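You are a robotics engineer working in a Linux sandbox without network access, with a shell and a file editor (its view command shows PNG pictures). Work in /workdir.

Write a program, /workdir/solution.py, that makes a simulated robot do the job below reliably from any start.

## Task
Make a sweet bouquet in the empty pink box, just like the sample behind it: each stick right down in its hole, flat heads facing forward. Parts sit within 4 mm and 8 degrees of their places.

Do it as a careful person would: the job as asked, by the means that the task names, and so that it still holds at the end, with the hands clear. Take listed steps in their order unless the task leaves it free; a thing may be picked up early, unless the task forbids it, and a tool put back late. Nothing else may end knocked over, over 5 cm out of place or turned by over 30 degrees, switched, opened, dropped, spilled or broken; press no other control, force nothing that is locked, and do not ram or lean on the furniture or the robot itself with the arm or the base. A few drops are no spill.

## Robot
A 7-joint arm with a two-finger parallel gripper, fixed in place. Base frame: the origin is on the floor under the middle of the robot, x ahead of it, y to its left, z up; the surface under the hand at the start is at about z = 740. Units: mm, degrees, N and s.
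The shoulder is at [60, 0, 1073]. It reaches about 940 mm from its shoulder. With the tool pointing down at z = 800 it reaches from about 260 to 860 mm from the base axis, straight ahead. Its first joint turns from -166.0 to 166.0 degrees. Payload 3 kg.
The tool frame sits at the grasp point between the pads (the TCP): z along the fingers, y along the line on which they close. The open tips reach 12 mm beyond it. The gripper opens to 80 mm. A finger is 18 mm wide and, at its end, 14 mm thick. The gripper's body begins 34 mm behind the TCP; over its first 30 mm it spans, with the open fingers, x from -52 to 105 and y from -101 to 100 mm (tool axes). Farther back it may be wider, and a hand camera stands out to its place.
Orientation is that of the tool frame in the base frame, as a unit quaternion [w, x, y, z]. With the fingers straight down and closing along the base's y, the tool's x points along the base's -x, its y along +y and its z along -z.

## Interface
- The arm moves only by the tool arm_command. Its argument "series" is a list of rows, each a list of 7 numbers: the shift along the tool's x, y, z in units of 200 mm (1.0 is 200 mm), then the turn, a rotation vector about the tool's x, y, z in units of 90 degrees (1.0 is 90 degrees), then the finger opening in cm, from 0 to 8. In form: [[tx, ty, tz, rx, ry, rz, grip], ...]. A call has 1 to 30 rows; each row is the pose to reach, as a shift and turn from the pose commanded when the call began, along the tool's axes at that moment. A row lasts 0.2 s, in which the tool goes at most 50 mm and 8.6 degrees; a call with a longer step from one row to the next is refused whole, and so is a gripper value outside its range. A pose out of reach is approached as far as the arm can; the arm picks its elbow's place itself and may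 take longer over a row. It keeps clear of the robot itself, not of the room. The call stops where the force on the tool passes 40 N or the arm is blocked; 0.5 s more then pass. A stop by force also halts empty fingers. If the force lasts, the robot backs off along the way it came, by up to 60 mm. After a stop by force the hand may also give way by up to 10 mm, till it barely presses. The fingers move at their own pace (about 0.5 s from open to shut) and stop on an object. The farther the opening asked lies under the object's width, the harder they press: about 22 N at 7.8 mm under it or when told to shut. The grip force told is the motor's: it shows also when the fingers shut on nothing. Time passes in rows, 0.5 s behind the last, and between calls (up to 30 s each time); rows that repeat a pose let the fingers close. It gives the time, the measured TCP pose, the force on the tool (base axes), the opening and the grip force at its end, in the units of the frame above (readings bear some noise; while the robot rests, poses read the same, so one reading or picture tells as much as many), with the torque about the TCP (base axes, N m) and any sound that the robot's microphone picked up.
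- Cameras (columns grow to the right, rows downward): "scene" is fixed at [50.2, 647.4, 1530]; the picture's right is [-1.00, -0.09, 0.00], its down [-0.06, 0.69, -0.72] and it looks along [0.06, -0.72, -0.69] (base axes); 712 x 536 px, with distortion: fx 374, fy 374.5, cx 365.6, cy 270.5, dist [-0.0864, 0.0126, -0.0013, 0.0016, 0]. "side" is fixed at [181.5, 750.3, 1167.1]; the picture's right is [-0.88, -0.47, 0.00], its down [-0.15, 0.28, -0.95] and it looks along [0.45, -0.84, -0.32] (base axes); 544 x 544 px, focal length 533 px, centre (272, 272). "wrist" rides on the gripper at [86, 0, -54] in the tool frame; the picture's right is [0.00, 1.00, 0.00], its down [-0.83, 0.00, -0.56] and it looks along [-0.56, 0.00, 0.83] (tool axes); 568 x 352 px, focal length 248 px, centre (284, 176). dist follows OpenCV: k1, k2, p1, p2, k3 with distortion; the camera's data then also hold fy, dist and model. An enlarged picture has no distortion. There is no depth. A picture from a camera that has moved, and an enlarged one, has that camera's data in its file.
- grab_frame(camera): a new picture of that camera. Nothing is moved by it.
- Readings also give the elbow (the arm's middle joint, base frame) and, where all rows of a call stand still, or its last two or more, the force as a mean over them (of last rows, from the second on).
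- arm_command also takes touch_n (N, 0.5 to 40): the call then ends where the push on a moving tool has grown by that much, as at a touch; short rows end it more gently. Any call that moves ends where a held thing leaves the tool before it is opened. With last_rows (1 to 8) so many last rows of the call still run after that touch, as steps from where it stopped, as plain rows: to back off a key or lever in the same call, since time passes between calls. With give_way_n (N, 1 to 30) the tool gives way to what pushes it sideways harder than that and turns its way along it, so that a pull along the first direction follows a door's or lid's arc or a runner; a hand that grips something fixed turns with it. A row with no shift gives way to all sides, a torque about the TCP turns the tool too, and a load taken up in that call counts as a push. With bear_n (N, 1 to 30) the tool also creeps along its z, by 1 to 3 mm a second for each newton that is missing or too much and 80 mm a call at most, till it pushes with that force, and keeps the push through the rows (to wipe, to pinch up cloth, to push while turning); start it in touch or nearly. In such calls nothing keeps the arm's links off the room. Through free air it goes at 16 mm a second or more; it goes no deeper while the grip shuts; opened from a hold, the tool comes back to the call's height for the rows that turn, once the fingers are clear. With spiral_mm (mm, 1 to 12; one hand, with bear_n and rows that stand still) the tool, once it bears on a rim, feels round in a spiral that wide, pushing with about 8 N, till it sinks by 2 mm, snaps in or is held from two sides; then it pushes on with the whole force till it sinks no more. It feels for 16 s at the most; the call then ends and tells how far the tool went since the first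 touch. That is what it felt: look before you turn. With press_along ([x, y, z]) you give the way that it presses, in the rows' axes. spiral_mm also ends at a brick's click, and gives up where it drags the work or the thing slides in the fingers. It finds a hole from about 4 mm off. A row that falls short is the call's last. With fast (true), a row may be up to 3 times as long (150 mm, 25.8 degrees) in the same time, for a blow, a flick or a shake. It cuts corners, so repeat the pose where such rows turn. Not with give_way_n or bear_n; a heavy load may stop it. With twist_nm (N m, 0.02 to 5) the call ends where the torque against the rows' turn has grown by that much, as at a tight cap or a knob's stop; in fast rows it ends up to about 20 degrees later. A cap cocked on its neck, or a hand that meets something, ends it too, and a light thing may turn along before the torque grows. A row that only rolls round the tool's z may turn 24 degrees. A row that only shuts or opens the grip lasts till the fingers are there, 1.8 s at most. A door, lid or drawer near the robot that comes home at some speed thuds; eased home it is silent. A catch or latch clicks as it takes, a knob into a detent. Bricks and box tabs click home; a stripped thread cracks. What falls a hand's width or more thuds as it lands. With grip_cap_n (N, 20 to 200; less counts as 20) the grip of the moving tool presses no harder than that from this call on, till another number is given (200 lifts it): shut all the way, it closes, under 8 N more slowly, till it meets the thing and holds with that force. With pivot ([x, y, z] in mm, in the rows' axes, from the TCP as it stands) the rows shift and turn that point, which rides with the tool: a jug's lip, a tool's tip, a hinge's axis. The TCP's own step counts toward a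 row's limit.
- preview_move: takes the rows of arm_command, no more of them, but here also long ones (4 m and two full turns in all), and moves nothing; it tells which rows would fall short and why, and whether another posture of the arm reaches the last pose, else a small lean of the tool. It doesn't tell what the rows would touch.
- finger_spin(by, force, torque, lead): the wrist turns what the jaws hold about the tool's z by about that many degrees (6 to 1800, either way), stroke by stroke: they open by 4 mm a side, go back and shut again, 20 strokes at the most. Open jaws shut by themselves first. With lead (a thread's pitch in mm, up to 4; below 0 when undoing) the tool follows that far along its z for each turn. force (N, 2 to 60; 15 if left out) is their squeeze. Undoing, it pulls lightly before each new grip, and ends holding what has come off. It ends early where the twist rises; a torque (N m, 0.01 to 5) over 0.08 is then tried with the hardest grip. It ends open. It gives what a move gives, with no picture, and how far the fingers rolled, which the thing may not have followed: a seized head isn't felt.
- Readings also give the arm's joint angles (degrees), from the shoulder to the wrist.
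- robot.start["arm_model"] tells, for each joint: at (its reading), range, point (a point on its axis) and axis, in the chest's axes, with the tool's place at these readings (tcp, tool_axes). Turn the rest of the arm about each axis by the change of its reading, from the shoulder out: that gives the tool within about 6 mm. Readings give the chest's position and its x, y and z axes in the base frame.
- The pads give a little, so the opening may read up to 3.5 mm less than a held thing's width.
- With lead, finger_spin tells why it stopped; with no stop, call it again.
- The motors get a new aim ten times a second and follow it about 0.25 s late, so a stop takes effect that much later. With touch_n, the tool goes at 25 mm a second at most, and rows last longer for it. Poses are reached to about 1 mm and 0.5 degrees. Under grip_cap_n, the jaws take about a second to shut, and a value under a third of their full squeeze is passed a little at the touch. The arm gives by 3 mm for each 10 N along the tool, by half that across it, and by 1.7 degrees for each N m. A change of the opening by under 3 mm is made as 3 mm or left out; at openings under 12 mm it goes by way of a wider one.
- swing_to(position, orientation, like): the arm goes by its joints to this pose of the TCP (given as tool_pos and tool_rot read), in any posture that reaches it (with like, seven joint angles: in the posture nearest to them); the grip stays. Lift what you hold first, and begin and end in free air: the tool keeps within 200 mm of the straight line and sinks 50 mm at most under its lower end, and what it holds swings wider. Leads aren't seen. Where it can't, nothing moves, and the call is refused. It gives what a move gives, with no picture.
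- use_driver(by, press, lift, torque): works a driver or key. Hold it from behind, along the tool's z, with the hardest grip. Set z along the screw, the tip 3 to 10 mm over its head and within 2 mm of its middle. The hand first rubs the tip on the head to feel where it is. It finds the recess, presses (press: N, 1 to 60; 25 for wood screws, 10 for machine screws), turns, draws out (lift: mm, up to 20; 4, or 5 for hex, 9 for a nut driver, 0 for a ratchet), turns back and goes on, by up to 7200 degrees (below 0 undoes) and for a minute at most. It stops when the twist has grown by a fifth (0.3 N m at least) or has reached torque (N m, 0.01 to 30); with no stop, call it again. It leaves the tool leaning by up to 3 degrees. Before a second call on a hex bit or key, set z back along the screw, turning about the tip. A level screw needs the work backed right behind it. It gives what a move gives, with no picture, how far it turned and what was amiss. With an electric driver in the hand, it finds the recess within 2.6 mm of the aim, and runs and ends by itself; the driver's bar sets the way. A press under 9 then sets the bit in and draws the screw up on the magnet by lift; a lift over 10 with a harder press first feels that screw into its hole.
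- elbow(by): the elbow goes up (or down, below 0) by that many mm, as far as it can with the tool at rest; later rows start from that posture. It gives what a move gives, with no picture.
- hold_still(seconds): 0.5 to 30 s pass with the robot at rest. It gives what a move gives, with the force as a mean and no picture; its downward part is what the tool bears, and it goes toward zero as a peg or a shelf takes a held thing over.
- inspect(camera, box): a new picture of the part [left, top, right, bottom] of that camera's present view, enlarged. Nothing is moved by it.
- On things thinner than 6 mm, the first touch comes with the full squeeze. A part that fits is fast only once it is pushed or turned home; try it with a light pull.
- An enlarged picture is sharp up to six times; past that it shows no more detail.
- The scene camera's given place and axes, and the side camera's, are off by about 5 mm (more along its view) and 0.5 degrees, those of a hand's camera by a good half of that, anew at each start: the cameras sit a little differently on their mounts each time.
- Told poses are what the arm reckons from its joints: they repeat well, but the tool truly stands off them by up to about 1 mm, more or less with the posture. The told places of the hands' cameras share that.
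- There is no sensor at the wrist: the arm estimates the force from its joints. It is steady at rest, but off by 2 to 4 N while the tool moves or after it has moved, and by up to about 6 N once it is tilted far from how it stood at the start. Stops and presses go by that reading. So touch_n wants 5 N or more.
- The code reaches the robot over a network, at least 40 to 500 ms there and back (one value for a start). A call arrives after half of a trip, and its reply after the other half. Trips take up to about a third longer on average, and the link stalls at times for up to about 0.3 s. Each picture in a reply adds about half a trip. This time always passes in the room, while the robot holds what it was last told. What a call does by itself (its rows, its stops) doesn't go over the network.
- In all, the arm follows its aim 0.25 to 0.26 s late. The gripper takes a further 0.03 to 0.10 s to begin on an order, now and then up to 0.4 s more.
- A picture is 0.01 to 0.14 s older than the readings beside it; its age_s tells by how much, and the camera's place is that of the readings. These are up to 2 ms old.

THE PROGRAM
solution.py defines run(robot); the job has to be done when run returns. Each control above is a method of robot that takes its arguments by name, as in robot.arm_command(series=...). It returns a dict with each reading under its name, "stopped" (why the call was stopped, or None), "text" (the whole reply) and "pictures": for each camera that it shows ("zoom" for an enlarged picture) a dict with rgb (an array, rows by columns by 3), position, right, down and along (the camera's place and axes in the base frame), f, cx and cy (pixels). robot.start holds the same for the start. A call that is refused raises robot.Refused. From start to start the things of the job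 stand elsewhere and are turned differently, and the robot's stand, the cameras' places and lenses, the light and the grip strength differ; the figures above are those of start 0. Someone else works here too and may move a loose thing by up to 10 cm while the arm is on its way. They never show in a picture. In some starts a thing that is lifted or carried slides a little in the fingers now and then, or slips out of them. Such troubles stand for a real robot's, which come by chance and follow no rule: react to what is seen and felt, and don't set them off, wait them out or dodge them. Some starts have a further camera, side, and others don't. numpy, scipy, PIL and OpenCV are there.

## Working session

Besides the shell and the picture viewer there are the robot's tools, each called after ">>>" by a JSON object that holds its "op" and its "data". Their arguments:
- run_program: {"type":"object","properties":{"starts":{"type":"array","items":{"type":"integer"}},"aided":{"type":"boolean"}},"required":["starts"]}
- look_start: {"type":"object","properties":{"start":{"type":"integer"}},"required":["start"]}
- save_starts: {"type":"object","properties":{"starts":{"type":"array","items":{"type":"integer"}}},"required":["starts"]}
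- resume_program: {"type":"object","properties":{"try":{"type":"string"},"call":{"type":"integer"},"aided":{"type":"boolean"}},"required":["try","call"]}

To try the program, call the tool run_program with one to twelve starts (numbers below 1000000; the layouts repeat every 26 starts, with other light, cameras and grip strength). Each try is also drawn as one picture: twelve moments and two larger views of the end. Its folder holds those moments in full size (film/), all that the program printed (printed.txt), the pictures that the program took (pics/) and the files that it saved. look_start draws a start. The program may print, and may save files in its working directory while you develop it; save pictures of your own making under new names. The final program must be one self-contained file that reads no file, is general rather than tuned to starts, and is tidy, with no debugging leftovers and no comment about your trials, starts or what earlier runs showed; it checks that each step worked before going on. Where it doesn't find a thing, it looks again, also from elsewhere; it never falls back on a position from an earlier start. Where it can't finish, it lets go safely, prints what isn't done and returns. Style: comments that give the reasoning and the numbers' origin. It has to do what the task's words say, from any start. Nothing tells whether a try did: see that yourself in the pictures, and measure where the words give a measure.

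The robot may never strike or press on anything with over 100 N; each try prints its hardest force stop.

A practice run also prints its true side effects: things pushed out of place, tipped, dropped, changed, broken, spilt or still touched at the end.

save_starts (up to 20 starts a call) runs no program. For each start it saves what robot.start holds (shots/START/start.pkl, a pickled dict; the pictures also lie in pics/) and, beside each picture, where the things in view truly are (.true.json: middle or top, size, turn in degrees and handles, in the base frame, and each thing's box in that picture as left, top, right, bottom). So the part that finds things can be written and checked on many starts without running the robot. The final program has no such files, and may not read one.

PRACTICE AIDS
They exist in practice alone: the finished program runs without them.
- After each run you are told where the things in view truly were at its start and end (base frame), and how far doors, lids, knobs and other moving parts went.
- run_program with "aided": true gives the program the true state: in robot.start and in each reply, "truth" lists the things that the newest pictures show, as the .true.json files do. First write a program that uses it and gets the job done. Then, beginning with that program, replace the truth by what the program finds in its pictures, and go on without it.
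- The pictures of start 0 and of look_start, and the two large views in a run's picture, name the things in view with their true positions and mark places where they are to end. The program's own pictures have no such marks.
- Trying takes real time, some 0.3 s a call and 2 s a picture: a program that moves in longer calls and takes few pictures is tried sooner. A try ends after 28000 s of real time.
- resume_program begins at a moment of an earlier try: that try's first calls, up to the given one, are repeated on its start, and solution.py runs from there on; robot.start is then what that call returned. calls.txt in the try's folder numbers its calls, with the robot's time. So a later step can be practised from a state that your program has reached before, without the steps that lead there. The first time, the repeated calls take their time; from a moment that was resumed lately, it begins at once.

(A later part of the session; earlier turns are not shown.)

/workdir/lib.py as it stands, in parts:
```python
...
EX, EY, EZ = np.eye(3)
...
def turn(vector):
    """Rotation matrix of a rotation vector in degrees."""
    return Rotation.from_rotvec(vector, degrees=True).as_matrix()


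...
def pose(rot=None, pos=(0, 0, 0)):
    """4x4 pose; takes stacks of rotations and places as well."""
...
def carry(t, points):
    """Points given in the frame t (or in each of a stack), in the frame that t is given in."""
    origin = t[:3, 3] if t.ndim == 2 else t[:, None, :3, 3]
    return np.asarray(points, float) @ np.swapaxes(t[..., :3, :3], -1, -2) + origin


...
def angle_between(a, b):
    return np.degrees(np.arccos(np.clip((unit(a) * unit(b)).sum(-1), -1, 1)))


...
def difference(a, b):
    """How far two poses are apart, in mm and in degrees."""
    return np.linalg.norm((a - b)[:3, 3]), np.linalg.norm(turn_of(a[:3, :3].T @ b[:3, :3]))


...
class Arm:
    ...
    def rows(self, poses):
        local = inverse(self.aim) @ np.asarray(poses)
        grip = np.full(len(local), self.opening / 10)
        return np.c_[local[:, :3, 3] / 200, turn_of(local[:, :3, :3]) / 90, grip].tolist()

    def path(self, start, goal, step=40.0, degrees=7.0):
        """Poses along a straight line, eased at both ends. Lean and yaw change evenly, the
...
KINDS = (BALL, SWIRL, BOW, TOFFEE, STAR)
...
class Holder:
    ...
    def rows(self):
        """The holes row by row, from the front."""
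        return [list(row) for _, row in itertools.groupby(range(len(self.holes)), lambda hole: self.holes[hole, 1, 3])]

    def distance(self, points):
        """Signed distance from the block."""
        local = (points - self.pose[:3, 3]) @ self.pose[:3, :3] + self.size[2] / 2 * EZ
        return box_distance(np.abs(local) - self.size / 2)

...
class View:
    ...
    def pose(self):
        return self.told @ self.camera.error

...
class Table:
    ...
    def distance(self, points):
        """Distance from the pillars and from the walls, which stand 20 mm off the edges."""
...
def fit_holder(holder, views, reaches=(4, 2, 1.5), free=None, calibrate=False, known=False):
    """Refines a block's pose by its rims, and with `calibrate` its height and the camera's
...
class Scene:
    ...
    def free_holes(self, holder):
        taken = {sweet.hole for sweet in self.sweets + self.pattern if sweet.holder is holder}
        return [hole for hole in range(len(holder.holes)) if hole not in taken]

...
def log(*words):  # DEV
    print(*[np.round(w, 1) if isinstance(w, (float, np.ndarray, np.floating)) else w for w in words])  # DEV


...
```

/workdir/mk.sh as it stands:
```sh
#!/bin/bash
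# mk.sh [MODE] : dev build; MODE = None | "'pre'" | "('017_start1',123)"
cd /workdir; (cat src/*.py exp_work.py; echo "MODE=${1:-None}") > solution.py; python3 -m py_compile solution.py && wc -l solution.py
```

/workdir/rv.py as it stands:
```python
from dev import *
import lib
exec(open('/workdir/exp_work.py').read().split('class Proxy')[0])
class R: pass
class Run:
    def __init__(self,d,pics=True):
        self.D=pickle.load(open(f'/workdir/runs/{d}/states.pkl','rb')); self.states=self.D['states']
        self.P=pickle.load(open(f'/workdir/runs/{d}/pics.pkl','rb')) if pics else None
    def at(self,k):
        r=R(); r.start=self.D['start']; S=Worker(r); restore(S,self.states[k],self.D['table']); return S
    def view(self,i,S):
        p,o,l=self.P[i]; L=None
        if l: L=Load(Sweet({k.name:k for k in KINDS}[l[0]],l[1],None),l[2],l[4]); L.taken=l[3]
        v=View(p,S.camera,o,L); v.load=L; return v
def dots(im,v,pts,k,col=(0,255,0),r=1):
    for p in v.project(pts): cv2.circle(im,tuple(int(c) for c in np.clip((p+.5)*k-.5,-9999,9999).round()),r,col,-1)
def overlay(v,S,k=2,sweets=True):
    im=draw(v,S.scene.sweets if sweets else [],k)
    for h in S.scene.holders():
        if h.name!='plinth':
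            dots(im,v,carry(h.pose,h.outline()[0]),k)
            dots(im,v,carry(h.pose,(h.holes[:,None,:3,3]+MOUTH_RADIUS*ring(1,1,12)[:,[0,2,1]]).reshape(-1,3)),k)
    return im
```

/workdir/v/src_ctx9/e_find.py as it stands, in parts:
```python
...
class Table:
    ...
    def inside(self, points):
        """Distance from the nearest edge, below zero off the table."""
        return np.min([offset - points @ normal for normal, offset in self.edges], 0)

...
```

```bash
cd /workdir && head -22 runs/030_start123/log.txt | cut -c1-200; cat lg.sh; ./lg.sh 030_start123 | cut -c1-170 | tail -32
```

```text
#0 call 253 pic 0 plan 4s red ball loose->table None ball tilt 15 lean 4,50 cost 9.9
      stop 9.0 [ 3.1 -0.9  0.9]
   down 6.5 True [ 1.8 -1.5  2.6]
   lies [7.3 0.4 0.5] 130.4 84.1
      TRUE moved ball lollipop [372.0, -265.0, 753.0] yaw -102.0 tilt 90 328
#1 call 265 pic 2 plan 11s red ball loose->stand 7 ball tilt 45 lean 43,45 cost 17.8
   sight 87.5 [-0.4 -0.8  0. ] [-0.4  0.6  0. ]
   shut True 25.4 27.1 [-1.1  0.1 -0.8] [-0.2  0.3  0.4]
   holder True [-1.3  0.1] 0.1
   down -1.0 False [ 0.9 -1.9  1.3]
   sight 70.0 [ 0.1 -0.  -0.4] [ 0.1 -0.1 -0. ]
      TRUE moved ball lollipop [544.0, -331.0, 785.0] yaw 58.0 tilt 2 187
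#2 call 280 pic 5 plan 5s red ball stand7->box 1 ball tilt 15 lean 15,7 cost 0.5
   holder True [1.9 0.2] 0.2
   sight 87.5 [ 1.   0.4 -0. ] [ 1.  -0.1 -0. ]
   shut True 26.5 27.1 [-1.   1.5 -1. ] [-0.7  0.1  0.5]
   load True turn [-0.3  1.   0.3] tip [ 1.2  0.4 -0.1] w 26.5 at [80.  0. -0.]
   holder True [1.1 0. ] 0.0
   down -1.5 False [-0.1  0.1  1.4]
   sight 80.0 [-0.  -0.8  0. ] [ 0.1 -0.7 -0.1]
      settle 36.1 36.1
   check 3 100.0 [ 1.5  2.1 -0.2] 0
#!/bin/bash
# lg.sh RUN... : short digest of logs
for d in "$@"; do echo "== $d"; python3 - "$d" <<'P'
import sys,re
L=open(f'/workdir/runs/{sys.argv[1]}/log.txt').read().splitlines(); steps=[]
for l in L:
    if l.startswith('#') or not steps: steps.append([])
    steps[-1].append(l)
for s in steps:
    downs=[l.split()[1] for l in s if l.startswith('   down')]
    odd=[l[:170] for l in s if l.startswith(('SURPRISE','SURVEY','Not','Stopped','While','Trace')) or 'Error' in l]
    h=s[0]; cost=float(h.split('cost ')[1].split()[0]) if 'cost ' in h else 0
    if odd or len(downs)>2 or cost>25 or re.search(r'box(\d+)->',h): print(re.sub(r' call \d+| plan 0s','',h)[:110] if h.startswith('#') else '','|',' '.join(downs)); [print('    ',o) for o in odd]
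P
done
== 030_start123
#8 pic 32 plan 13s orange toffee DRAG [-21. 118.] lean 20 cost 49.3 | 
#10 pic 39 plan 11s orange toffee loose->stand 8 long tilt 90 lean 0,90 cost 31.9 | -1.8
#12 pic 47 blue swirl box6->box 6 face tilt 0 lean 14,12 cost 0.0 | -0.1
#16 pic 63 plan 3s blue swirl stand3->box 9 face tilt 0 lean 2,12 cost 0.0 | 
     SURPRISE a blue swirl did not come up (stopped in row 6: the held thing left the tool; the commanded pose is now the measured one)
     SURVEY [599.2 287.2 846.3] pics 64 81 138 s lacking [] ['pink swirl [ 777. -298.  747.] q0.88', 'orange toffee [708. 333. 748.] q0.76']
#18 pic 88 plan 6s pink swirl loose->table None edge tilt 90 lean 0,0 cost 28.7 | 6.7
#25 pic 118 plan 7s orange toffee loose->stand 0 edge tilt 80 lean 10,80 cost 27.9 | -1.2
```

```bash
cd /workdir && ./mk.sh
```

```text
2753 solution.py
```

>>> {"op": "run_program", "data": {"starts": [110,115,124,125,126,127], "aided": true}}

```text
start 110: the program ran to its end; ended at 1258 s after 534 calls; force stops 0; side effects: none; picture: runs/031_start110/film.png
truly, at the start (base frame, mm): bouquet box middle [484.0, 383.0, 762.0], turned 54.0 degrees; ball lollipop middle [235.0, 641.0, 785.0], turned -45.0 degrees; ball lollipop middle [342.0, 538.0, 785.0], turned -45.0 degrees; swirl lollipop middle [279.0, 684.0, 806.0], turned -45.0 degrees; bow pick middle [332.0, 633.0, 774.0], turned -50.0 degrees; swirl lollipop middle [347.0, 620.0, 806.0], turned 123.0 degrees; toffee pick middle [323.0, 727.0, 831.0], turned -45.0 degrees; star pick middle [375.0, 676.0, 828.0], turned -44.0 degrees; toffee pick middle [427.0, 624.0, 831.0], turned -45.0 degrees; ball lollipop middle [571.0, 243.0, 785.0], turned -49.0 degrees; ball lollipop middle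 [620.0, 187.0, 785.0], turned -49.0 degrees; ball lollipop middle [763.0, 64.0, 753.0], turned -143.0 degrees; swirl lollipop middle [619.0, 284.0, 806.0], turned -49.0 degrees; swirl lollipop middle [760.0, 291.0, 746.0], turned -137.0 degrees; star pick middle [665.0, 322.0, 828.0], turned -49.0 degrees; toffee pick middle [761.0, 211.0, 831.0], turned -49.0 degrees
truly, at the end (base frame, mm): bouquet box middle [484.0, 383.0, 762.0], turned 54.0 degrees; ball lollipop middle [520.0, 407.0, 793.0], turned 158.0 degrees; ball lollipop middle [543.0, 437.0, 792.0], turned -119.0 degrees; swirl lollipop middle [485.0, 412.0, 815.0], turned -126.0 degrees; bow pick middle [523.0, 355.0, 783.0], turned -126.0 degrees; swirl lollipop middle [511.0, 448.0, 813.0], turned 54.0 degrees; toffee pick middle [448.0, 414.0, 840.0], turned -126.0 degrees; star pick middle [501.0, 486.0, 833.0], turned -127.0 degrees; toffee pick middle [475.0, 450.0, 839.0], turned -126.0 degrees; ball lollipop middle [497.0, 372.0, 794.0], turned 107.0 degrees; ball lollipop middle [451.0, 310.0, 792.0], turned -122.0 degrees; ball lollipop middle [473.0, 342.0, 793.0], turned 63.0 degrees; swirl lollipop middle [431.0, 338.0, 813.0], turned -126.0 degrees; swirl lollipop middle [456.0, 373.0, 815.0], turned 54.0 degrees; star pick middle [392.0, 336.0, 833.0], turned -126.0 degrees; toffee pick middle [417.0, 372.0, 839.0], turned -126.0 degrees
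t 1862 MB 488 pics 133 steps 25 surprises 1 unfilled [] TRUE worst [3.7 3.  1. ] [] The bouquet is made: 15 sweets stand as in the sample.

start 115: the program ran to its end; ended at 1859 s after 725 calls; force stops 0; side effects: none; picture: runs/031_start115/film.png
truly, at the start (base frame, mm): bouquet box middle [550.0, 359.0, 762.0], turned 63.0 degrees; ball lollipop middle [244.0, 581.0, 785.0], turned -44.0 degrees; ball lollipop middle [351.0, 478.0, 785.0], turned -44.0 degrees; swirl lollipop middle [288.0, 625.0, 806.0], turned -44.0 degrees; bow pick middle [341.0, 574.0, 774.0], turned -44.0 degrees; swirl lollipop middle [394.0, 523.0, 806.0], turned -44.0 degrees; toffee pick middle [331.0, 668.0, 831.0], turned -44.0 degrees; star pick middle [384.0, 616.0, 828.0], turned -44.0 degrees; toffee pick middle [491.0, 557.0, 747.0], turned -174.0 degrees; ball lollipop middle [637.0, 201.0, 785.0], turned -45.0 degrees; ball lollipop middle [689.0, 149.0, 785.0], turned -45.0 degrees; ball lollipop middle [662.0, 35.0, 753.0], turned -55.0 degrees; swirl lollipop middle [637.0, 308.0, 746.0], turned 149.0 degrees; swirl lollipop middle [895.0, 162.0, 753.0], turned -46.0 degrees; star pick middle [725.0, 287.0, 828.0], turned -45.0 degrees; toffee pick middle [881.0, 176.0, 747.0], turned -175.0 degrees
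truly, at the end (base frame, mm): bouquet box middle [550.0, 360.0, 762.0], turned 63.0 degrees; ball lollipop middle [582.0, 389.0, 793.0], turned -19.0 degrees; ball lollipop middle [600.0, 423.0, 792.0], turned 69.0 degrees; swirl lollipop middle [525.0, 345.0, 815.0], turned -116.0 degrees; bow pick middle [593.0, 339.0, 783.0], turned -116.0 degrees; swirl lollipop middle [505.0, 306.0, 813.0], turned 64.0 degrees; toffee pick middle [486.0, 337.0, 839.0], turned -116.0 degrees; star pick middle [467.0, 298.0, 833.0], turned 64.0 degrees; toffee pick middle [509.0, 383.0, 840.0], turned 63.0 degrees; ball lollipop middle [565.0, 354.0, 794.0], turned -123.0 degrees; ball lollipop middle [529.0, 282.0, 792.0], turned -43.0 degrees; ball lollipop middle [547.0, 316.0, 793.0], turned 17.0 degrees; swirl lollipop middle [566.0, 428.0, 813.0], turned 63.0 degrees; swirl lollipop middle [547.0, 388.0, 815.0], turned 63.0 degrees; star pick middle [549.0, 463.0, 833.0], turned 64.0 degrees; toffee pick middle [530.0, 424.0, 839.0], turned 63.0 degrees
t 2402 MB 511 pics 181 steps 36 surprises 3 unfilled [] TRUE worst [2.9 3.  1. ] [] The bouquet is made: 15 sweets stand as in the sample.

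start 124: the program ran to its end; ended at 1143 s after 524 calls; force stops 0; side effects: none; picture: runs/031_start124/film.png
truly, at the start (base frame, mm): bouquet box middle [500.0, 413.0, 762.0], turned 119.0 degrees; ball lollipop middle [253.0, 640.0, 785.0], turned -38.0 degrees; ball lollipop middle [370.0, 549.0, 785.0], turned -38.0 degrees; swirl lollipop middle [292.0, 688.0, 806.0], turned -38.0 degrees; bow pick middle [350.0, 643.0, 774.0], turned -38.0 degrees; swirl lollipop middle [409.0, 598.0, 806.0], turned -38.0 degrees; toffee pick middle [330.0, 736.0, 831.0], turned -38.0 degrees; star pick middle [389.0, 690.0, 828.0], turned -38.0 degrees; toffee pick middle [506.0, 698.0, 747.0], turned 63.0 degrees; ball lollipop middle [635.0, 278.0, 785.0], turned -47.0 degrees; ball lollipop middle [795.0, 91.0, 753.0], turned -120.0 degrees; ball lollipop middle [736.0, 170.0, 785.0], turned -47.0 degrees; swirl lollipop middle [681.0, 321.0, 806.0], turned -47.0 degrees; swirl lollipop middle [782.0, 214.0, 806.0], turned -47.0 degrees; star pick middle [725.0, 361.0, 828.0], turned -47.0 degrees; toffee pick middle [825.0, 254.0, 831.0], turned -47.0 degrees
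truly, at the end (base frame, mm): bouquet box middle [500.0, 414.0, 762.0], turned 119.0 degrees; ball lollipop middle [533.0, 386.0, 793.0], turned 0.0 degrees; ball lollipop middle [553.0, 353.0, 792.0], turned -79.0 degrees; swirl lollipop middle [498.0, 385.0, 815.0], turned 119.0 degrees; bow pick middle [541.0, 437.0, 783.0], turned -61.0 degrees; swirl lollipop middle [519.0, 346.0, 813.0], turned 119.0 degrees; toffee pick middle [458.0, 393.0, 840.0], turned 120.0 degrees; star pick middle [413.0, 471.0, 833.0], turned 120.0 degrees; toffee pick middle [434.0, 433.0, 839.0], turned -61.0 degrees; ball lollipop middle [512.0, 422.0, 794.0], turned -9.0 degrees; ball lollipop middle [474.0, 490.0, 792.0], turned -75.0 degrees; ball lollipop middle [494.0, 456.0, 793.0], turned 3.0 degrees; swirl lollipop middle [452.0, 465.0, 813.0], turned -61.0 degrees; swirl lollipop middle [472.0, 426.0, 815.0], turned 117.0 degrees; star pick middle [505.0, 310.0, 833.0], turned 119.0 degrees; toffee pick middle [483.0, 348.0, 839.0], turned 119.0 degrees
t 1598 MB 470 pics 139 steps 24 surprises 2 unfilled [] TRUE worst [3.3 4.  2. ] [] The bouquet is made: 15 sweets stand as in the sample.

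start 125: the program ran to its end; ended at 1656 s after 623 calls; force stops 0; side effects: none; picture: runs/031_start125/film.png
truly, at the start (base frame, mm): bouquet box middle [444.0, 527.0, 762.0], turned -111.0 degrees; ball lollipop middle [113.0, 738.0, 785.0], turned -44.0 degrees; ball lollipop middle [219.0, 634.0, 785.0], turned -44.0 degrees; swirl lollipop middle [156.0, 780.0, 806.0], turned -44.0 degrees; bow pick middle [209.0, 730.0, 774.0], turned -44.0 degrees; swirl lollipop middle [262.0, 679.0, 806.0], turned -44.0 degrees; toffee pick middle [199.0, 824.0, 831.0], turned -44.0 degrees; star pick middle [252.0, 772.0, 828.0], turned -44.0 degrees; toffee pick middle [334.0, 717.0, 747.0], turned 156.0 degrees; ball lollipop middle [495.0, 342.0, 785.0], turned -45.0 degrees; ball lollipop middle [530.0, 247.0, 753.0], turned 32.0 degrees; ball lollipop middle [647.0, 167.0, 753.0], turned -101.0 degrees; swirl lollipop middle [507.0, 433.0, 746.0], turned -46.0 degrees; swirl lollipop middle [685.0, 279.0, 782.0], turned -3.0 degrees; star pick middle [583.0, 428.0, 828.0], turned -45.0 degrees; toffee pick middle [702.0, 520.0, 747.0], turned 51.0 degrees
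truly, at the end (base frame, mm): bouquet box middle [444.0, 527.0, 762.0], turned -111.0 degrees; ball lollipop middle [415.0, 495.0, 793.0], turned 14.0 degrees; ball lollipop middle [457.0, 606.0, 792.0], turned -101.0 degrees; swirl lollipop middle [467.0, 544.0, 815.0], turned -111.0 degrees; bow pick middle [398.0, 543.0, 783.0], turned 69.0 degrees; swirl lollipop middle [483.0, 585.0, 813.0], turned -111.0 degrees; toffee pick middle [505.0, 556.0, 839.0], turned -111.0 degrees; star pick middle [456.0, 424.0, 833.0], turned -111.0 degrees; toffee pick middle [471.0, 465.0, 839.0], turned 69.0 degrees; ball lollipop middle [429.0, 532.0, 794.0], turned -84.0 degrees; ball lollipop middle [402.0, 458.0, 792.0], turned 16.0 degrees; ball lollipop middle [443.0, 570.0, 793.0], turned -68.0 degrees; swirl lollipop middle [435.0, 458.0, 813.0], turned 69.0 degrees; swirl lollipop middle [450.0, 499.0, 815.0], turned 69.0 degrees; star pick middle [521.0, 597.0, 833.0], turned 70.0 degrees; toffee pick middle [486.0, 508.0, 840.0], turned 70.0 degrees
t 2127 MB 522 pics 152 steps 30 surprises 0 unfilled [] TRUE worst [3.2 3.  1. ] [] The bouquet is made: 15 sweets stand as in the sample.

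start 126: the program ran to its end; ended at 1272 s after 524 calls; force stops 0; side effects: none; picture: runs/031_start126/film.png
truly, at the start (base frame, mm): bouquet box middle [589.0, -137.0, 762.0], turned 165.0 degrees; ball lollipop middle [570.0, 238.0, 785.0], turned -98.0 degrees; ball lollipop middle [551.0, 91.0, 785.0], turned -98.0 degrees; swirl lollipop middle [631.0, 229.0, 806.0], turned -98.0 degrees; bow pick middle [622.0, 156.0, 774.0], turned -98.0 degrees; swirl lollipop middle [612.0, 83.0, 806.0], turned -98.0 degrees; toffee pick middle [692.0, 220.0, 831.0], turned -98.0 degrees; star pick middle [682.0, 146.0, 828.0], turned -98.0 degrees; toffee pick middle [671.0, 74.0, 831.0], turned -98.0 degrees; ball lollipop middle [543.0, -308.0, 785.0], turned -90.0 degrees; ball lollipop middle [499.0, -378.0, 753.0], turned 178.0 degrees; ball lollipop middle [495.0, -453.0, 753.0], turned 11.0 degrees; swirl lollipop middle [604.0, -308.0, 806.0], turned -90.0 degrees; swirl lollipop middle [604.0, -456.0, 806.0], turned -90.0 degrees; star pick middle [666.0, -309.0, 828.0], turned -90.0 degrees; toffee pick middle [696.0, -514.0, 747.0], turned 87.0 degrees
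truly, at the end (base frame, mm): bouquet box middle [589.0, -137.0, 762.0], turned 165.0 degrees; ball lollipop middle [554.0, -111.0, 793.0], turned -134.0 degrees; ball lollipop middle [517.0, -101.0, 792.0], turned 143.0 degrees; swirl lollipop middle [561.0, -146.0, 815.0], turned -15.0 degrees; bow pick middle [601.0, -91.0, 783.0], turned -14.0 degrees; swirl lollipop middle [519.0, -135.0, 813.0], turned -15.0 degrees; toffee pick middle [573.0, -182.0, 840.0], turned -15.0 degrees; star pick middle [488.0, -158.0, 833.0], turned -15.0 degrees; toffee pick middle [624.0, -195.0, 839.0], turned -15.0 degrees; ball lollipop middle [592.0, -122.0, 794.0], turned -15.0 degrees; ball lollipop middle [669.0, -142.0, 792.0], turned 97.0 degrees; ball lollipop middle [632.0, -131.0, 793.0], turned 54.0 degrees; swirl lollipop middle [650.0, -170.0, 813.0], turned 165.0 degrees; swirl lollipop middle [608.0, -159.0, 815.0], turned -15.0 degrees; star pick middle [666.0, -206.0, 833.0], turned -15.0 degrees; toffee pick middle [530.0, -170.0, 839.0], turned 165.0 degrees
t 1771 MB 461 pics 129 steps 27 surprises 0 unfilled [] TRUE worst [3.9 3.  1. ] [] The bouquet is made: 15 sweets stand as in the sample.

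start 127: the program ran to its end; ended at 1450 s after 565 calls; force stops 0; side effects: none; picture: runs/031_start127/film.png
truly, at the start (base frame, mm): bouquet box middle [529.0, 431.0, 762.0], turned -36.0 degrees; ball lollipop middle [275.0, 639.0, 785.0], turned -44.0 degrees; ball lollipop middle [381.0, 536.0, 785.0], turned -44.0 degrees; swirl lollipop middle [317.0, 682.0, 806.0], turned -44.0 degrees; bow pick middle [371.0, 631.0, 774.0], turned -44.0 degrees; swirl lollipop middle [424.0, 581.0, 806.0], turned -44.0 degrees; toffee pick middle [360.0, 725.0, 831.0], turned -44.0 degrees; star pick middle [414.0, 674.0, 828.0], turned -44.0 degrees; toffee pick middle [465.0, 623.0, 831.0], turned -44.0 degrees; ball lollipop middle [629.0, 267.0, 785.0], turned -43.0 degrees; ball lollipop middle [683.0, 216.0, 785.0], turned -43.0 degrees; ball lollipop middle [750.0, 91.0, 753.0], turned 85.0 degrees; swirl lollipop middle [628.0, 361.0, 746.0], turned -45.0 degrees; swirl lollipop middle [806.0, 206.0, 800.0], turned -51.0 degrees; star pick middle [714.0, 356.0, 828.0], turned -43.0 degrees; toffee pick middle [789.0, 434.0, 747.0], turned -109.0 degrees
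truly, at the end (base frame, mm): bouquet box middle [529.0, 431.0, 762.0], turned -36.0 degrees; ball lollipop middle [487.0, 441.0, 793.0], turned 19.0 degrees; ball lollipop middle [584.0, 371.0, 792.0], turned 136.0 degrees; swirl lollipop middle [558.0, 430.0, 815.0], turned 144.0 degrees; bow pick middle [500.0, 391.0, 783.0], turned 144.0 degrees; swirl lollipop middle [482.0, 482.0, 813.0], turned -36.0 degrees; toffee pick middle [559.0, 467.0, 840.0], turned 144.0 degrees; star pick middle [481.0, 523.0, 833.0], turned 144.0 degrees; toffee pick middle [517.0, 497.0, 839.0], turned 144.0 degrees; ball lollipop middle [521.0, 417.0, 794.0], turned -31.0 degrees; ball lollipop middle [455.0, 463.0, 792.0], turned -47.0 degrees; ball lollipop middle [552.0, 394.0, 793.0], turned -140.0 degrees; swirl lollipop middle [593.0, 403.0, 813.0], turned 144.0 degrees; swirl lollipop middle [519.0, 458.0, 815.0], turned -35.0 degrees; star pick middle [631.0, 415.0, 833.0], turned -36.0 degrees; toffee pick middle [596.0, 441.0, 839.0], turned -35.0 degrees
t 1943 MB 490 pics 140 steps 28 surprises 0 unfilled [] TRUE worst [3.3 3.  1. ] [] The bouquet is made: 15 sweets stand as in the sample.
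```

```bash
cd /workdir; ./lg.sh 031_start110 031_start115 031_start124 031_start125 031_start126 031_start127 | cut -c1-190
```

```text
== 031_start110
 | 
     SURVEY pics 0 31 669 s lacking [] ['yellow ball [747.  84. 754.] q0.81', 'pink swirl [732. 320. 750.] q0.83', 'blue swirl [378. 638. 789.] q0.35']
#6 pic 58 plan 12s pink swirl DRAG [-90. 156.] lean 20 cost 40.1 | 
#10 pic 73 pink swirl box8->box 8 face tilt 0 lean 6,4 cost 0.0 | -0.5
#17 pic 97 plan 2s blue swirl loose->stand 2 edge tilt 63 lean 23,63 cost 13.2 | -2.3 -9.9
     SURPRISE a blue swirl did not go into its hole
     SURVEY [323.  729.9 846.4] pics 100 103 29 s lacking [] []
#18 pic 103 plan 2s blue swirl loose->table None edge tilt 63 lean 23,45 cost 27.7 | 8.4
== 031_start115
 | 
     SURVEY pics 0 34 626 s lacking [] ['blue swirl [658. 343. 746.] q0.82', 'orange toffee [485. 613. 747.] q0.77', 'yellow ball [641.  21. 754.] q0.64', 'orange toffee [876.
#0 pic 34 plan 17s orange toffee DRAG [  5. -30.] lean 30 cost 79.9 | 
#2 pic 41 plan 12s orange toffee loose->stand 6 long tilt 90 lean 0,90 cost 30.2 | -1.5
#9 pic 72 plan 11s blue swirl DRAG [ 60. 104.] lean 0 cost 30.5 | 
#11 pic 79 blue swirl box6->box 6 face tilt 0 lean 13,12 cost 0.0 | -0.2
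#14 pic 88 plan 13s pink swirl loose->stand 6 face tilt 60 lean 19,60 cost 28.3 | 
     SURPRISE a pink swirl is not as it should be
     SURVEY [865.4 187.8 761.4] pics 89 94 46 s lacking [] ['orange toffee [884. 241. 747.] q0.78', 'blue swirl [717. 447. 746.] q0.80', 'pink swirl [877. 194. 752.] q0.81']
#15 pic 97 plan 8s pink swirl loose->stand 6 edge tilt 81 lean 18,81 cost 22.5 | 
     SURPRISE the hand found no way with a pink swirl
     SURVEY [744.6  99.3 846.3] pics 98 103 43 s lacking [] ['orange toffee [885. 241. 747.] q0.78', 'blue swirl [717. 447. 746.] q0.80']
#16 pic 103 plan 2s pink swirl loose->stand 7 edge tilt 81 lean 18,81 cost 18.0 | 30.3 30.4 30.3 27.3
     SURPRISE a pink swirl did not go into its hole
     SURVEY [691.8 151.2 846.3] pics 105 108 20 s lacking [] ['orange toffee [885. 241. 747.] q0.78', 'blue swirl [717. 447. 746.] q0.80']
#17 pic 108 plan 2s pink swirl loose->table None edge tilt 81 lean 18,10 cost 31.3 | 8.4
#18 pic 113 plan 5s orange toffee DRAG [-60. 104.] lean 30 cost 61.6 | 
#19 pic 116 plan 11s orange toffee loose->stand 8 long tilt 90 lean 30,90 cost 34.1 | -1.2
#21 pic 124 pink swirl box8->box 8 face tilt 0 lean 6,4 cost 0.0 | 0.3
#25 pic 137 plan 9s blue swirl loose->table None edge tilt 90 lean 0,0 cost 39.1 | 6.9
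== 031_start124
 | 
     SURVEY pics 0 29 441 s lacking [] ['red ball [773. 103. 753.] q0.76', 'orange toffee [457. 723. 747.] q0.68']
#4 pic 45 plan 7s red ball loose->table None ball tilt 90 lean 5,0 cost 19.1 | 
     SURPRISE the arm was stopped on its way (stopped in row 30: the held thing left the tool; the commanded pose is now the measured one)
     SURVEY [251.  380.1 819.5] pics 46 51 28 s lacking [] ['orange toffee [456. 722. 747.] q0.68', 'red ball [216. 291. 753.] q0.81']
#8 pic 71 plan 5s orange toffee DRAG [ 15. -26.] lean 20 cost 103.3 | 
#9 pic 74 plan 9s orange toffee DRAG [ 161. -135.] lean 20 cost 31.2 | 
#11 pic 81 plan 2s pink swirl stand5->box 8 edge tilt 38 lean 38,41 cost 5.1 | 0.6
     SURPRISE a pink swirl is not as it should be
     SURVEY [473.3 426.9 854.6] pics 85 88 14 s lacking [] []
#13 pic 95 blue swirl box9->box 9 face tilt 0 lean 13,12 cost 0.0 | -0.3
== 031_start125
 | 
     SURVEY pics 0 36 532 s lacking [] ['pink swirl [687. 319. 782.] q0.95', 'blue swirl [536. 461. 746.] q0.74', 'orange toffee [659. 555. 747.] q0.78', 'orange toffee [356. 
#3 pic 48 plan 7s blue swirl DRAG [46. 39.] lean 20 cost 32.6 | 
#10 pic 78 blue swirl box6->box 6 face tilt 0 lean 14,12 cost 0.0 | -0.3
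#14 pic 91 plan 11s orange toffee DRAG [  5. -30.] lean 20 cost 30.0 | 
#18 pic 105 plan 8s blue swirl loose->table None edge tilt 109 lean 2,20 cost 33.3 | 8.7
== 031_start126
 | 
     SURVEY pics 0 29 637 s lacking [] ['yellow ball [ 499. -476.  753.] q0.76', 'red ball [ 499. -352.  753.] q0.72', 'orange toffee [ 750. -516.  747.] q0.72']
#9 pic 66 plan 13s orange toffee loose->table None stick tilt 105 lean 15,15 cost 38.0 | 5.5
#11 pic 73 blue swirl box6->box 6 face tilt 15 lean 1,3 cost 0.5 | -0.0
#14 pic 82 blue swirl box9->box 9 face tilt 0 lean 14,12 cost 0.0 | -0.4
#22 pic 117 orange toffee box12->box 12 face tilt 0 lean 4,2 cost 0.0 | -0.0
== 031_start127
 | 
     SURVEY pics 0 32 615 s lacking [] ['blue swirl [656. 388. 746.] q0.80', 'orange toffee [736. 450. 747.] q0.81', 'yellow ball [774.  88. 753.] q0.67', 'pink swirl [804. 20
#4 pic 48 plan 6s blue swirl DRAG [46. 39.] lean 0 cost 29.1 | 
#13 pic 85 plan 1s blue swirl box6->box 6 face tilt 0 lean 14,12 cost 0.0 | -0.1
#15 pic 90 pink swirl box8->box 8 face tilt 0 lean 6,4 cost 0.0 | 0.1
```

```bash
cd /workdir && cat > t.py <<'E'
from rv import *
import glob,os
for d in sorted(glob.glob('runs/02[7-9]*')+glob.glob('runs/031*')):
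    if not os.path.exists(d+'/states.pkl'): continue
    try: r=Run(d[5:],False)
    except Exception as e: continue
    T=r.D['start']['truth']; T=T.get('things',T) if isinstance(T,dict) else T
    W=r.states[0]; K={k.name:k for k in KINDS}
    C=[(k,carry(p,(K[k].half[2]-K[k].reach)/2*EZ)) for k,c,p,h,hole,q in W['sweets']]
    out=[]
    for t in T:
        if 'box' in t['name']: 
            e=np.linalg.norm([p for n,p in W['holders'] if n=='box'][0][:2,3]-t['centre'][:2])
        else: e=min(np.linalg.norm(c-t['centre']) for k,c in C if t['name'].startswith(k))
        if e>5: out.append((t['name'],t['centre'],round(e)))
    S=r.at(0); tb=S.scene.table
    spots=[]
    for W in r.states[1:]:
        for k,c,p,h,hole,q in W['sweets']:
            if h is None: spots.append(round(float(tb.inside(p[:3,3]))))
    print(d,out,sorted(set(spots))[:4])
E
python t.py; grep -n "class Table" -A75 src/e_find.py
```

```text
runs/027_start106 [] [94, 105, 153, 293]
runs/027_start107 [] [93, 110, 111, 151]
runs/027_start108 [] [124, 206, 241, 308]
runs/027_start109 [] [94, 150, 196, 234]
runs/028_start110 [('swirl lollipop', [347.0, 620.0, 806.0], 73)] [80, 95, 107, 272]
runs/028_start111 [] [105, 187, 228, 388]
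runs/028_start112 [] [91, 265, 305, 392]
runs/028_start113 [] [269, 270, 289, 298]
runs/028_start114 [] [83, 106, 140, 329]
runs/028_start116 [] [108, 201, 212, 269]
runs/028_start117 [] [85, 96, 124, 257]
runs/028_start118 [] [215]
runs/029_start111 [] [105, 111, 116, 169]
runs/029_start112 [] [80, 91, 123, 147]
runs/029_start119 [] [95, 111, 173]
runs/029_start120 [] [97, 188, 394]
runs/029_start121 [] [101, 146, 334, 350]
runs/029_start122 [] [105, 130, 152, 160]
runs/029_start123 [] [103, 159, 160, 172]
runs/031_start110 [('swirl lollipop', [347.0, 620.0, 806.0], 73)] [95, 112, 272, 290]
runs/031_start115 [] [112, 127, 130, 154]
runs/031_start124 [] [25, 90, 276, 288]
runs/031_start125 [] [96, 111, 155, 190]
runs/031_start126 [] [99, 106, 139, 164]
runs/031_start127 [] [78, 105, 291, 331]
4:class Table:
5-    """The table top as far as it has been seen. A wall may stand at any edge but the one
6-    toward the robot, and whatever else hides the wood for good counts as a pillar of the
7-    instruction card's height and lean, as that is the only tall thing about."""
8-
9-    STEP, HALF = 5.0, 1300.0
10-    PILLAR_HEIGHT = 310.0
11-    PILLAR_LEAN = np.tan(np.radians(26))    # the card leans back by 30 degrees
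12-
13-    def __init__(self, views, z):
14-        self.z = z
15-        self.cells = level_grid((0, 0), self.HALF, self.STEP, z)
16-        self.hits, self.seen = plan_view(views, ["wood"], self.cells)
17-        wood = cv2.morphologyEx((self.hits > 0.6 * self.seen).astype(np.uint8), cv2.MORPH_OPEN, disc(4))
18-        self.found = wood.sum() * self.STEP ** 2 > 300 ** 2
19-        if not self.found:
20-            return
21-        parts, count = ndimage.label(cv2.dilate(wood, disc(12)))
22-        wood &= parts == np.argmax(ndimage.sum(wood, parts, range(count + 1)))
23-        # the true rim of the wood, not that of the pictures, lines up with the table's axes
24-        rim = (cv2.dilate(wood, disc(1)) > wood) & (cv2.erode(np.uint8(self.seen > 0), disc(6)) > 0)
25-        rim = self.cells[rim] + np.random.default_rng(0).uniform(-2.5, 2.5, (rim.sum(), 3))
26-
27-        def sharpness(yaw):
28-            along = rim @ turn(yaw * EZ)[:, :2] + 2 * self.HALF
29-            return sum((np.bincount((column / 6).astype(int)) ** 2).sum() for column in along.T)
30-
31-        self.axes = turn(max(np.arange(0, 90, 0.5), key=sharpness) * EZ)
32-        along = self.cells[wood > 0] @ self.axes[:, :2]
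33-        self.edges, self.walls = [], []
34-        for axis, side in itertools.product((0, 1), (-1, 1)):
35-            # the outermost 100 cells are left out: a strip of 500 by 5 mm
36-            edge = (side * self.axes[:, axis], np.sort(side * along[:, axis])[-100] + self.STEP)
37-            self.edges.append(edge)
38-            if edge[1] > 0:
39-                self.walls.append(edge)
40-        self.set_pillars([], [])
41-
42-    def inside(self, points):
43-        """Distance from the nearest edge, below zero off the table."""
44-        return np.min([offset - points @ normal for normal, offset in self.edges], 0)
45-
46-    def set_pillars(self, holders, sweets):
47-        """Patches under 60 mm across are sweets or their shadows, and are known better, as
48-        the blocks are. Wood that is not joined to the rest is a picture on the card."""
49-        free = cv2.morphologyEx(np.uint8(self.hits > 0.2 * self.seen + 0.3), cv2.MORPH_OPEN, disc(2))
50-        for holder in holders:
51-            free |= holder.distance(self.cells + (holder.pose[2, 3] - self.z) * EZ) < 20
52-        for sweet in sweets:
53-            free |= np.linalg.norm((self.cells - sweet.pose[:3, 3])[..., :2], axis=-1) < sweet.kind.half.max()
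54-        parts, count = ndimage.label(free)
55-        covered = (parts != np.argmax(ndimage.sum(free, parts, range(count + 1)))) & (self.inside(self.cells) > -25)
56-        self.pillars = cv2.morphologyEx(covered.astype(np.uint8), cv2.MORPH_OPEN, disc(6))
57-        self.to_pillar = self.STEP * (ndimage.distance_transform_edt(1 - self.pillars)
58-                                      - ndimage.distance_transform_edt(self.pillars))
59-
60-    def pillar_distance(self, points):
61-        index = (points[..., 1::-1].reshape(-1, 2).T + self.HALF) / self.STEP
62-        return ndimage.map_coordinates(self.to_pillar, index, order=1, mode="nearest").reshape(points.shape[:-1])
63-
64-    def distance(self, points):
65-        """Distance from the pillars and from the walls, which stand 20 mm off the edges."""
66-        height = points[..., 2] - self.z
67-        to_robot = min(self.edges, key=lambda edge: edge[1])[0]
68-        level = self.pillar_distance(points + (self.PILLAR_LEAN * height)[..., None] * to_robot)
69-        nearest = box_distance(np.stack([level / np.hypot(1, self.PILLAR_LEAN), height - self.PILLAR_HEIGHT], -1))
70-        for normal, offset in self.walls:
71-            nearest = np.minimum(nearest, offset + 10 - points @ normal)
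72-        return nearest
73-
74-
75-def search_holder(holder, views, top):
76-    """Likely poses of a block, the best first: its top shows its shade, the band round it
77-    does not. Sweets may hide either, so they count for neither."""
78-    step, band = 3.0, 5
79-    cells = level_grid(np.mean([view.tool[:2, 3] for view in views], 0), 810, step, top)
```

```bash
cd /workdir && sed -n 75,211p src/e_find.py
```

```text
def search_holder(holder, views, top):
    """Likely poses of a block, the best first: its top shows its shade, the band round it
    does not. Sweets may hide either, so they count for neither."""
    step, band = 3.0, 5
    cells = level_grid(np.mean([view.tool[:2, 3] for view in views], 0), 810, step, top)
    hits, seen = plan_view(views, [holder.shade], cells)
    seen = seen - plan_view(views, COLOURS, cells)[0]
    evidence = ((2 * hits - seen) / np.maximum(seen, 1)).astype(np.float32)
    inner = tuple(int(n) // 2 * 2 + 1 for n in holder.size[:2] / step)
    outer = tuple(n + 2 * band for n in inner)
    middle = (len(cells) - 1) / 2
    best, best_yaw = np.full(evidence.shape, -9.0), np.zeros(evidence.shape)
    for yaw in range(0, 180, 3):
        warp = cv2.getRotationMatrix2D((middle, middle), yaw, 1)
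        upright = cv2.warpAffine(evidence, warp, evidence.shape)
        within, around = (cv2.boxFilter(upright, -1, size, normalize=False) for size in (inner, outer))
        score = within / np.prod(inner) - (around - within) / (np.prod(outer) - np.prod(inner))
        score = cv2.warpAffine(score, warp, evidence.shape, flags=cv2.INTER_LINEAR | cv2.WARP_INVERSE_MAP)
        best_yaw[score > best] = yaw
        best = np.maximum(best, score)
    found = []
    while best.max() > 0.8 and len(found) < 5:      # a clean block scores 2
        at = np.unravel_index(best.argmax(), best.shape)
        found.append(pose(turn(best_yaw[at] * EZ), cells[at]))
        best[np.linalg.norm(cells - cells[at], axis=-1) < 110] = -9
    return found


def hole_contrast(holder, place, views):
    """For each hole, how much darker it looks than the top round it (log of the ratio)."""
    mouths = carry(place, holder.holes[:, :3, 3])[:, None]
    circle = ring(1, 1, 12)[:, [0, 2, 1]]
    total, count = np.zeros(len(mouths)), np.zeros(len(mouths))
    for view in views:
        inner, outer = (view.project(mouths + radius * circle) for radius in (3, 9))
        shown = view.shows(outer).all(1)
        light = view.tone[..., 2]
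        total += shown * (np.median(view.sample(light, outer), 1) - view.sample(light, inner).mean(1))
        count += shown
    return total / np.maximum(count, 1)


def snap_to_holes(holder, place, views, reach=21):
    """The pose near `place`, or turned half round, at which the holes look darkest."""
    shifts = lattice(span(-reach, reach, 1.5), span(-reach, reach, 1.5), [0])
    starts = place @ pose(turn(np.r_[-6:7:2, 174:187:2][:, None] * EZ))
    mouths = carry(starts, holder.holes[:, :3, 3])[:, None] + shifts[:, None]
    score = np.zeros(mouths.shape[:2])
    for view in views:
        if view.frames(place[:3, 3]):
            scale, light = view.scale(place[:3, 3]), view.tone[..., 2]
            spot = cv2.GaussianBlur(light, (0, 0), 7 * scale) - cv2.GaussianBlur(light, (0, 0), 2.5 * scale)
            spot *= widened(view.hidden | view.any_of(COLOURS), 6 * scale) == 0
            score += view.sample(np.clip(spot, 0, 0.15), view.project(mouths)).mean(-1)
    start, shift = np.unravel_index(score.argmax(), score.shape)
    return shifted(starts[start], shifts[shift])


def slope(profiles):
    return ndimage.gaussian_filter1d(profiles, 1.5, axis=1, order=1, mode="nearest")


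def peaks(scores, offsets):
    """The place of each row's highest value, between the samples, and that value."""
    best = scores[:, 1:-1].argmax(1) + 1
    a, b, c = (scores[np.arange(len(scores)), best + k] for k in (-1, 0, 1))
    between = np.clip(0.25 * (c - a) / np.maximum(2 * b - a - c, 1e-9), -0.5, 0.5)
    return offsets[best] + between, np.where((b >= a) & (b >= c), b, 0)


def normals_of(view, points, tangents, outward):
    """Normals in the picture of a line through the points, on the side of `outward`."""
    pixels = view.project(points)
    normals = unit((view.project(points + tangents) - pixels)[:, ::-1] * [1, -1])
    return normals * np.sign((normals * (view.project(points + outward) - pixels)).sum(1, keepdims=True))


def holder_edges(holder, view, reach, holes):
    """Finds the rims of the top and of the holes within `reach` mm of where they are
    expected. Gives the model's points, the pixels found, the rims' normals there and which
    belong to holes, and then the number of points that are in view."""
    points, outward = holder.outline()
    if holder.shade == "dark":      # a dark top has no rim to see against its own dark side
        away = (outward * (carry(inverse(holder.pose), view.eye) - points)).sum(1) < 0
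        points, outward = points[away], outward[away]
    spokes = np.tile(ring(1, 1, 20)[:, [0, 2, 1]], (len(holes), 1))
    is_hole = np.arange(len(points) + len(spokes)) >= len(points)
    points = np.r_[points, np.repeat(holder.holes[holes, :3, 3], 20, 0) + MOUTH_RADIUS * spokes]
    outward = np.r_[outward, spokes] @ holder.pose[:3, :3].T
    places = carry(holder.pose, points)
    pixels, normals = view.project(places), normals_of(view, places, np.cross(outward, EZ), outward)
    scale = min(view.scale(holder.pose[:3, 3]), 10)
    # blue tells white from wood best, and green the two woods
    light, offsets = view.across(view.rgb[..., 2 if holder.shade == "white" else 1], pixels, normals,
                                 reach * scale + 1)
    rise = slope(light) / (light.mean(1, keepdims=True) + 8)
    rise[~is_hole] *= -1 if holder.shade == "white" else 1
    rise[is_hole] *= np.abs(offsets) < 1.8 * scale + 0.5        # not as far as the bore
    shift, strength = peaks(rise, offsets)
    sweets = view.any_of(COLOURS) > (holder.shade == "white") * view.mask("pink")     # pink stripes
    clear = view.across(1.0 - (sweets | view.hidden), pixels, normals, offsets[-1] + 1)[0].min(1) > 0.5
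    good = clear & (strength > 0.012)
    return (points[good], (pixels + shift[:, None] * normals)[good], normals[good], is_hole[good]), clear.sum()


def fit_holder(holder, views, reaches=(4, 2, 1.5), free=None, calibrate=False, known=False):
    """Refines a block's pose by its rims, and with `calibrate` its height and the camera's
    mount too. Gives the share of the rims in view that then lie within 0.6 mm, or within
    2.5 mm as long as the mount is only told; None if too little is in view to tell. A block
    that is `known` stays where it was as far as the views leave that open."""
    camera, share = views[0].camera, 0.0
    tolerance = 0.6 if calibrate or camera.calibrated else 2.5
    for reach in reaches:
        holes = [] if reach > 4 else range(len(holder.holes)) if free is None else free
        found, counts = zip(*[holder_edges(holder, view, reach, list(holes)) for view in views])
        if sum(len(edges[0]) for edges in found) < 25:
            return 0.0 if sum(counts) > 100 else None

        def moved(x):
            place = holder.pose @ pose(turn(x[2] * EZ), (x[0], x[1], x[5] if calibrate else 0))
            return place, camera.error @ pose(turn(x[9:]), x[6:9]) if calibrate else camera.error

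        def misses(x):
            """x[3] and x[4] take up what blur adds to the top and to the holes all round."""
            place, error = moved(x)
            return np.concatenate([
                (((view.project(carry(place, points), view.told @ error) - pixels) * normals).sum(1)
                 + np.where(is_hole, x[4], x[3])) / view.scale(place[:3, 3])
                for view, (points, pixels, normals, is_hole) in zip(views, found)])

        weights = np.array([0.01, 0.01, 0.01, 1, 1, 0.1, 0.02, 0.02, 0.02, 0.1, 0.1, 0.1])[:12 if calibrate else 5]
        if known:
            weights[:3] = 0.3, 0.3, 1
        fit = least_squares(lambda x: np.r_[misses(x), weights * x], 0 * weights, loss="cauchy", f_scale=reach / 5)
        share = (np.abs(misses(fit.x)) < tolerance).sum() / sum(counts)
        holder.pose, camera.error = moved(fit.x)
    return share
```

```bash
cd /workdir && cat > mv.py <<'E'
from rv import *
import re
rng=np.random.default_rng(0); rows=[]
for d in sys.argv[1:]:
    r=Run(d)
    for k in range(0,len(r.states)-2):
        S=r.at(k); a,b=r.states[k]['pics'],r.states[k+1]['pics']
        if b-a>4: continue
        for i in range(a,b):
            v=r.view(i,S)
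            for h in (S.scene.box,*S.scene.stands):
                if h.distance(v.tool[:3,3])<190 and angle_between(v.eye-h.pose[:3,3],EZ)<70 and i in (a,b-2):
                    p0=h.pose; free=S.scene.free_holes(h)
                    s0=fit_holder(h,[v],(4,2,1.5),free,known=True); p1=h.pose
                    if s0 is None: h.pose=p0; continue
                    rows.append((h.name=='box',0,s0,difference(p0,p1)[0]))
                    for n in range(4):
                        R=rng.choice([8,15,30,60,90]); an=rng.choice([0,90,180,270]) if n<2 else rng.uniform(0,360)
                        h.pose=p1@pose(turn(rng.choice([0,0,10])*EZ),R*turn(an*EZ)@EX)
                        s=fit_holder(h,[v],(4,2,1.5),free,known=True)
                        rows.append((h.name=='box',R,-1 if s is None else s,difference(h.pose,p1)[0]))
                    h.pose=p0
A=np.array(rows,float); np.set_printoptions(precision=2,suppress=True,linewidth=200)
for box in (1,0):
    B=A[A[:,0]==box]; print('box' if box else 'stand','true n',(B[:,1]==0).sum(),np.percentile(B[B[:,1]==0,2],[0,2,5,10,50]))
    W=B[(B[:,1]>0)&(B[:,3]>3)]; print(' wrong n',len(W),'none',(W[:,2]<0).sum(),np.percentile(W[:,2],[50,75,90,95,100]),'>.25',(W[:,2]>.25).sum())
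E
time python mv.py 031_start110 031_start124 031_start127
```

```text
box true n 48 [0.72 0.81 0.85 0.89 0.95]
 wrong n 175 none 21 [0.13 0.18 0.25 0.27 0.64] >.25 15
stand true n 66 [0.68 0.69 0.75 0.79 0.93]
 wrong n 247 none 49 [0.19 0.3  0.41 0.46 0.76] >.25 83
real	0m19.356s
user	0m18.787s
sys	0m0.349s
```

```bash
cd /workdir && cat > mv2.py <<'E'
from rv import *
import re
rng=np.random.default_rng(0); rows=[]
for d in sys.argv[1:]:
    r=Run(d); L=open(f'runs/{d}/log.txt').read()
    sets=[(int(a),int(b)) for a,b in re.findall(r'SURVEY.*pics (\d+) (\d+)',L)]
    sets=[(a,min(b,a+3)) if a else (4,18) for a,b in sets]+[(len(r.P)-3,len(r.P))]
    for a,b in sets:
        k=next(k for k,w in enumerate(r.states) if w['pics']>=b); S=r.at(k); V=[r.view(i,S) for i in range(a,b)]
        for h in (S.scene.box,*S.scene.stands):
            p0=h.pose; free=S.scene.free_holes(h)
            s0=fit_holder(h,V,(6,3,1.5),free,known=True); p1=h.pose
            if s0 is None: h.pose=p0; continue
            ws=[]
            for n in range(4):
                h.pose=p1@pose(None,rng.choice([10,15,30])*turn(90*n*EZ)@EX)
                s=fit_holder(h,V,(6,3,1.5),free,known=True)
                if s and difference(h.pose,p1)[0]>3: ws.append(round(s,2))
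            print(d[-3:],a,b,h.name,round(s0,2),round(difference(p0,p1)[0],1),max(ws,default=None)); h.pose=p0
E
time python mv2.py 031_start110 031_start124 031_start115 029_start122 029_start111 | awk '{printf "%s | ", $0; if (NR%3==0) print ""}'
```

```text
110 4 18 box 0.86 0.0 0.49 | 110 4 18 stand 0.87 0.1 0.34 | 110 4 18 stand 0.87 0.1 0.46 | 
110 100 103 box 0.79 0.0 0.51 | 110 100 103 stand 0.63 0.0 0.41 | 110 100 103 stand 0.95 0.0 0.35 | 
110 130 133 box 0.94 0.0 0.61 | 124 4 18 box 0.9 0.1 0.51 | 124 4 18 stand 0.88 0.2 0.38 | 
124 4 18 stand 0.8 0.1 0.42 | 124 46 49 box 0.92 0.0 0.19 | 124 46 49 stand 0.81 0.1 0.32 | 
124 46 49 stand 0.72 0.0 0.28 | 124 85 88 box 0.83 0.1 0.49 | 124 85 88 stand 0.72 0.0 0.33 | 
124 85 88 stand 0.87 0.0 0.32 | 124 136 139 box 0.93 0.0 0.65 | 115 4 18 box 0.81 0.2 0.39 | 
115 4 18 stand 0.76 0.3 0.23 | 115 4 18 stand 0.8 0.2 0.39 | 115 89 92 box 0.93 0.1 0.54 | 
115 89 92 stand 0.88 0.0 0.2 | 115 98 101 box 0.87 0.0 0.41 | 115 98 101 stand 0.74 0.0 0.18 | 
115 105 108 box 0.86 0.0 0.34 | 115 105 108 stand 0.86 0.0 0.26 | 115 178 181 box 0.93 0.0 0.61 | 
122 4 18 box 0.85 0.0 0.48 | 122 4 18 stand 0.89 0.1 0.45 | 122 4 18 stand 0.78 0.0 0.23 | 
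122 44 47 box 0.88 0.0 0.38 | 122 44 47 stand 0.89 0.0 0.32 | 122 98 101 box 0.75 0.0 0.48 | 
122 98 101 stand 0.92 0.0 0.27 | 122 131 134 box 0.86 0.1 0.54 | 122 131 134 stand 0.91 0.0 0.24 | 
122 131 134 stand 0.84 0.0 0.27 | 122 141 144 box 0.93 0.0 0.68 | 122 141 144 stand 0.96 0.8 0.26 | 
111 4 18 box 0.91 0.0 0.21 | 111 4 18 stand 0.75 0.1 0.23 | 111 4 18 stand 0.82 0.1 0.46 | 
111 142 145 box 0.91 0.0 0.41 | 111 142 145 stand 0.75 0.0 0.35 | 111 142 145 stand 0.83 0.0 0.26 | 
111 145 148 box 0.75 0.3 0.47 | 111 145 148 stand 0.8 0.0 0.22 | 111 154 157 box 0.79 0.2 0.55 | 
111 154 157 stand 0.74 0.0 0.32 | 111 154 157 stand 0.89 0.0 0.24 | 111 170 173 box 0.93 0.0 0.63 | 
111 170 173 stand 0.95 0.2 0.48 | 
real	0m25.061s
user	0m24.419s
sys	0m0.425s
```

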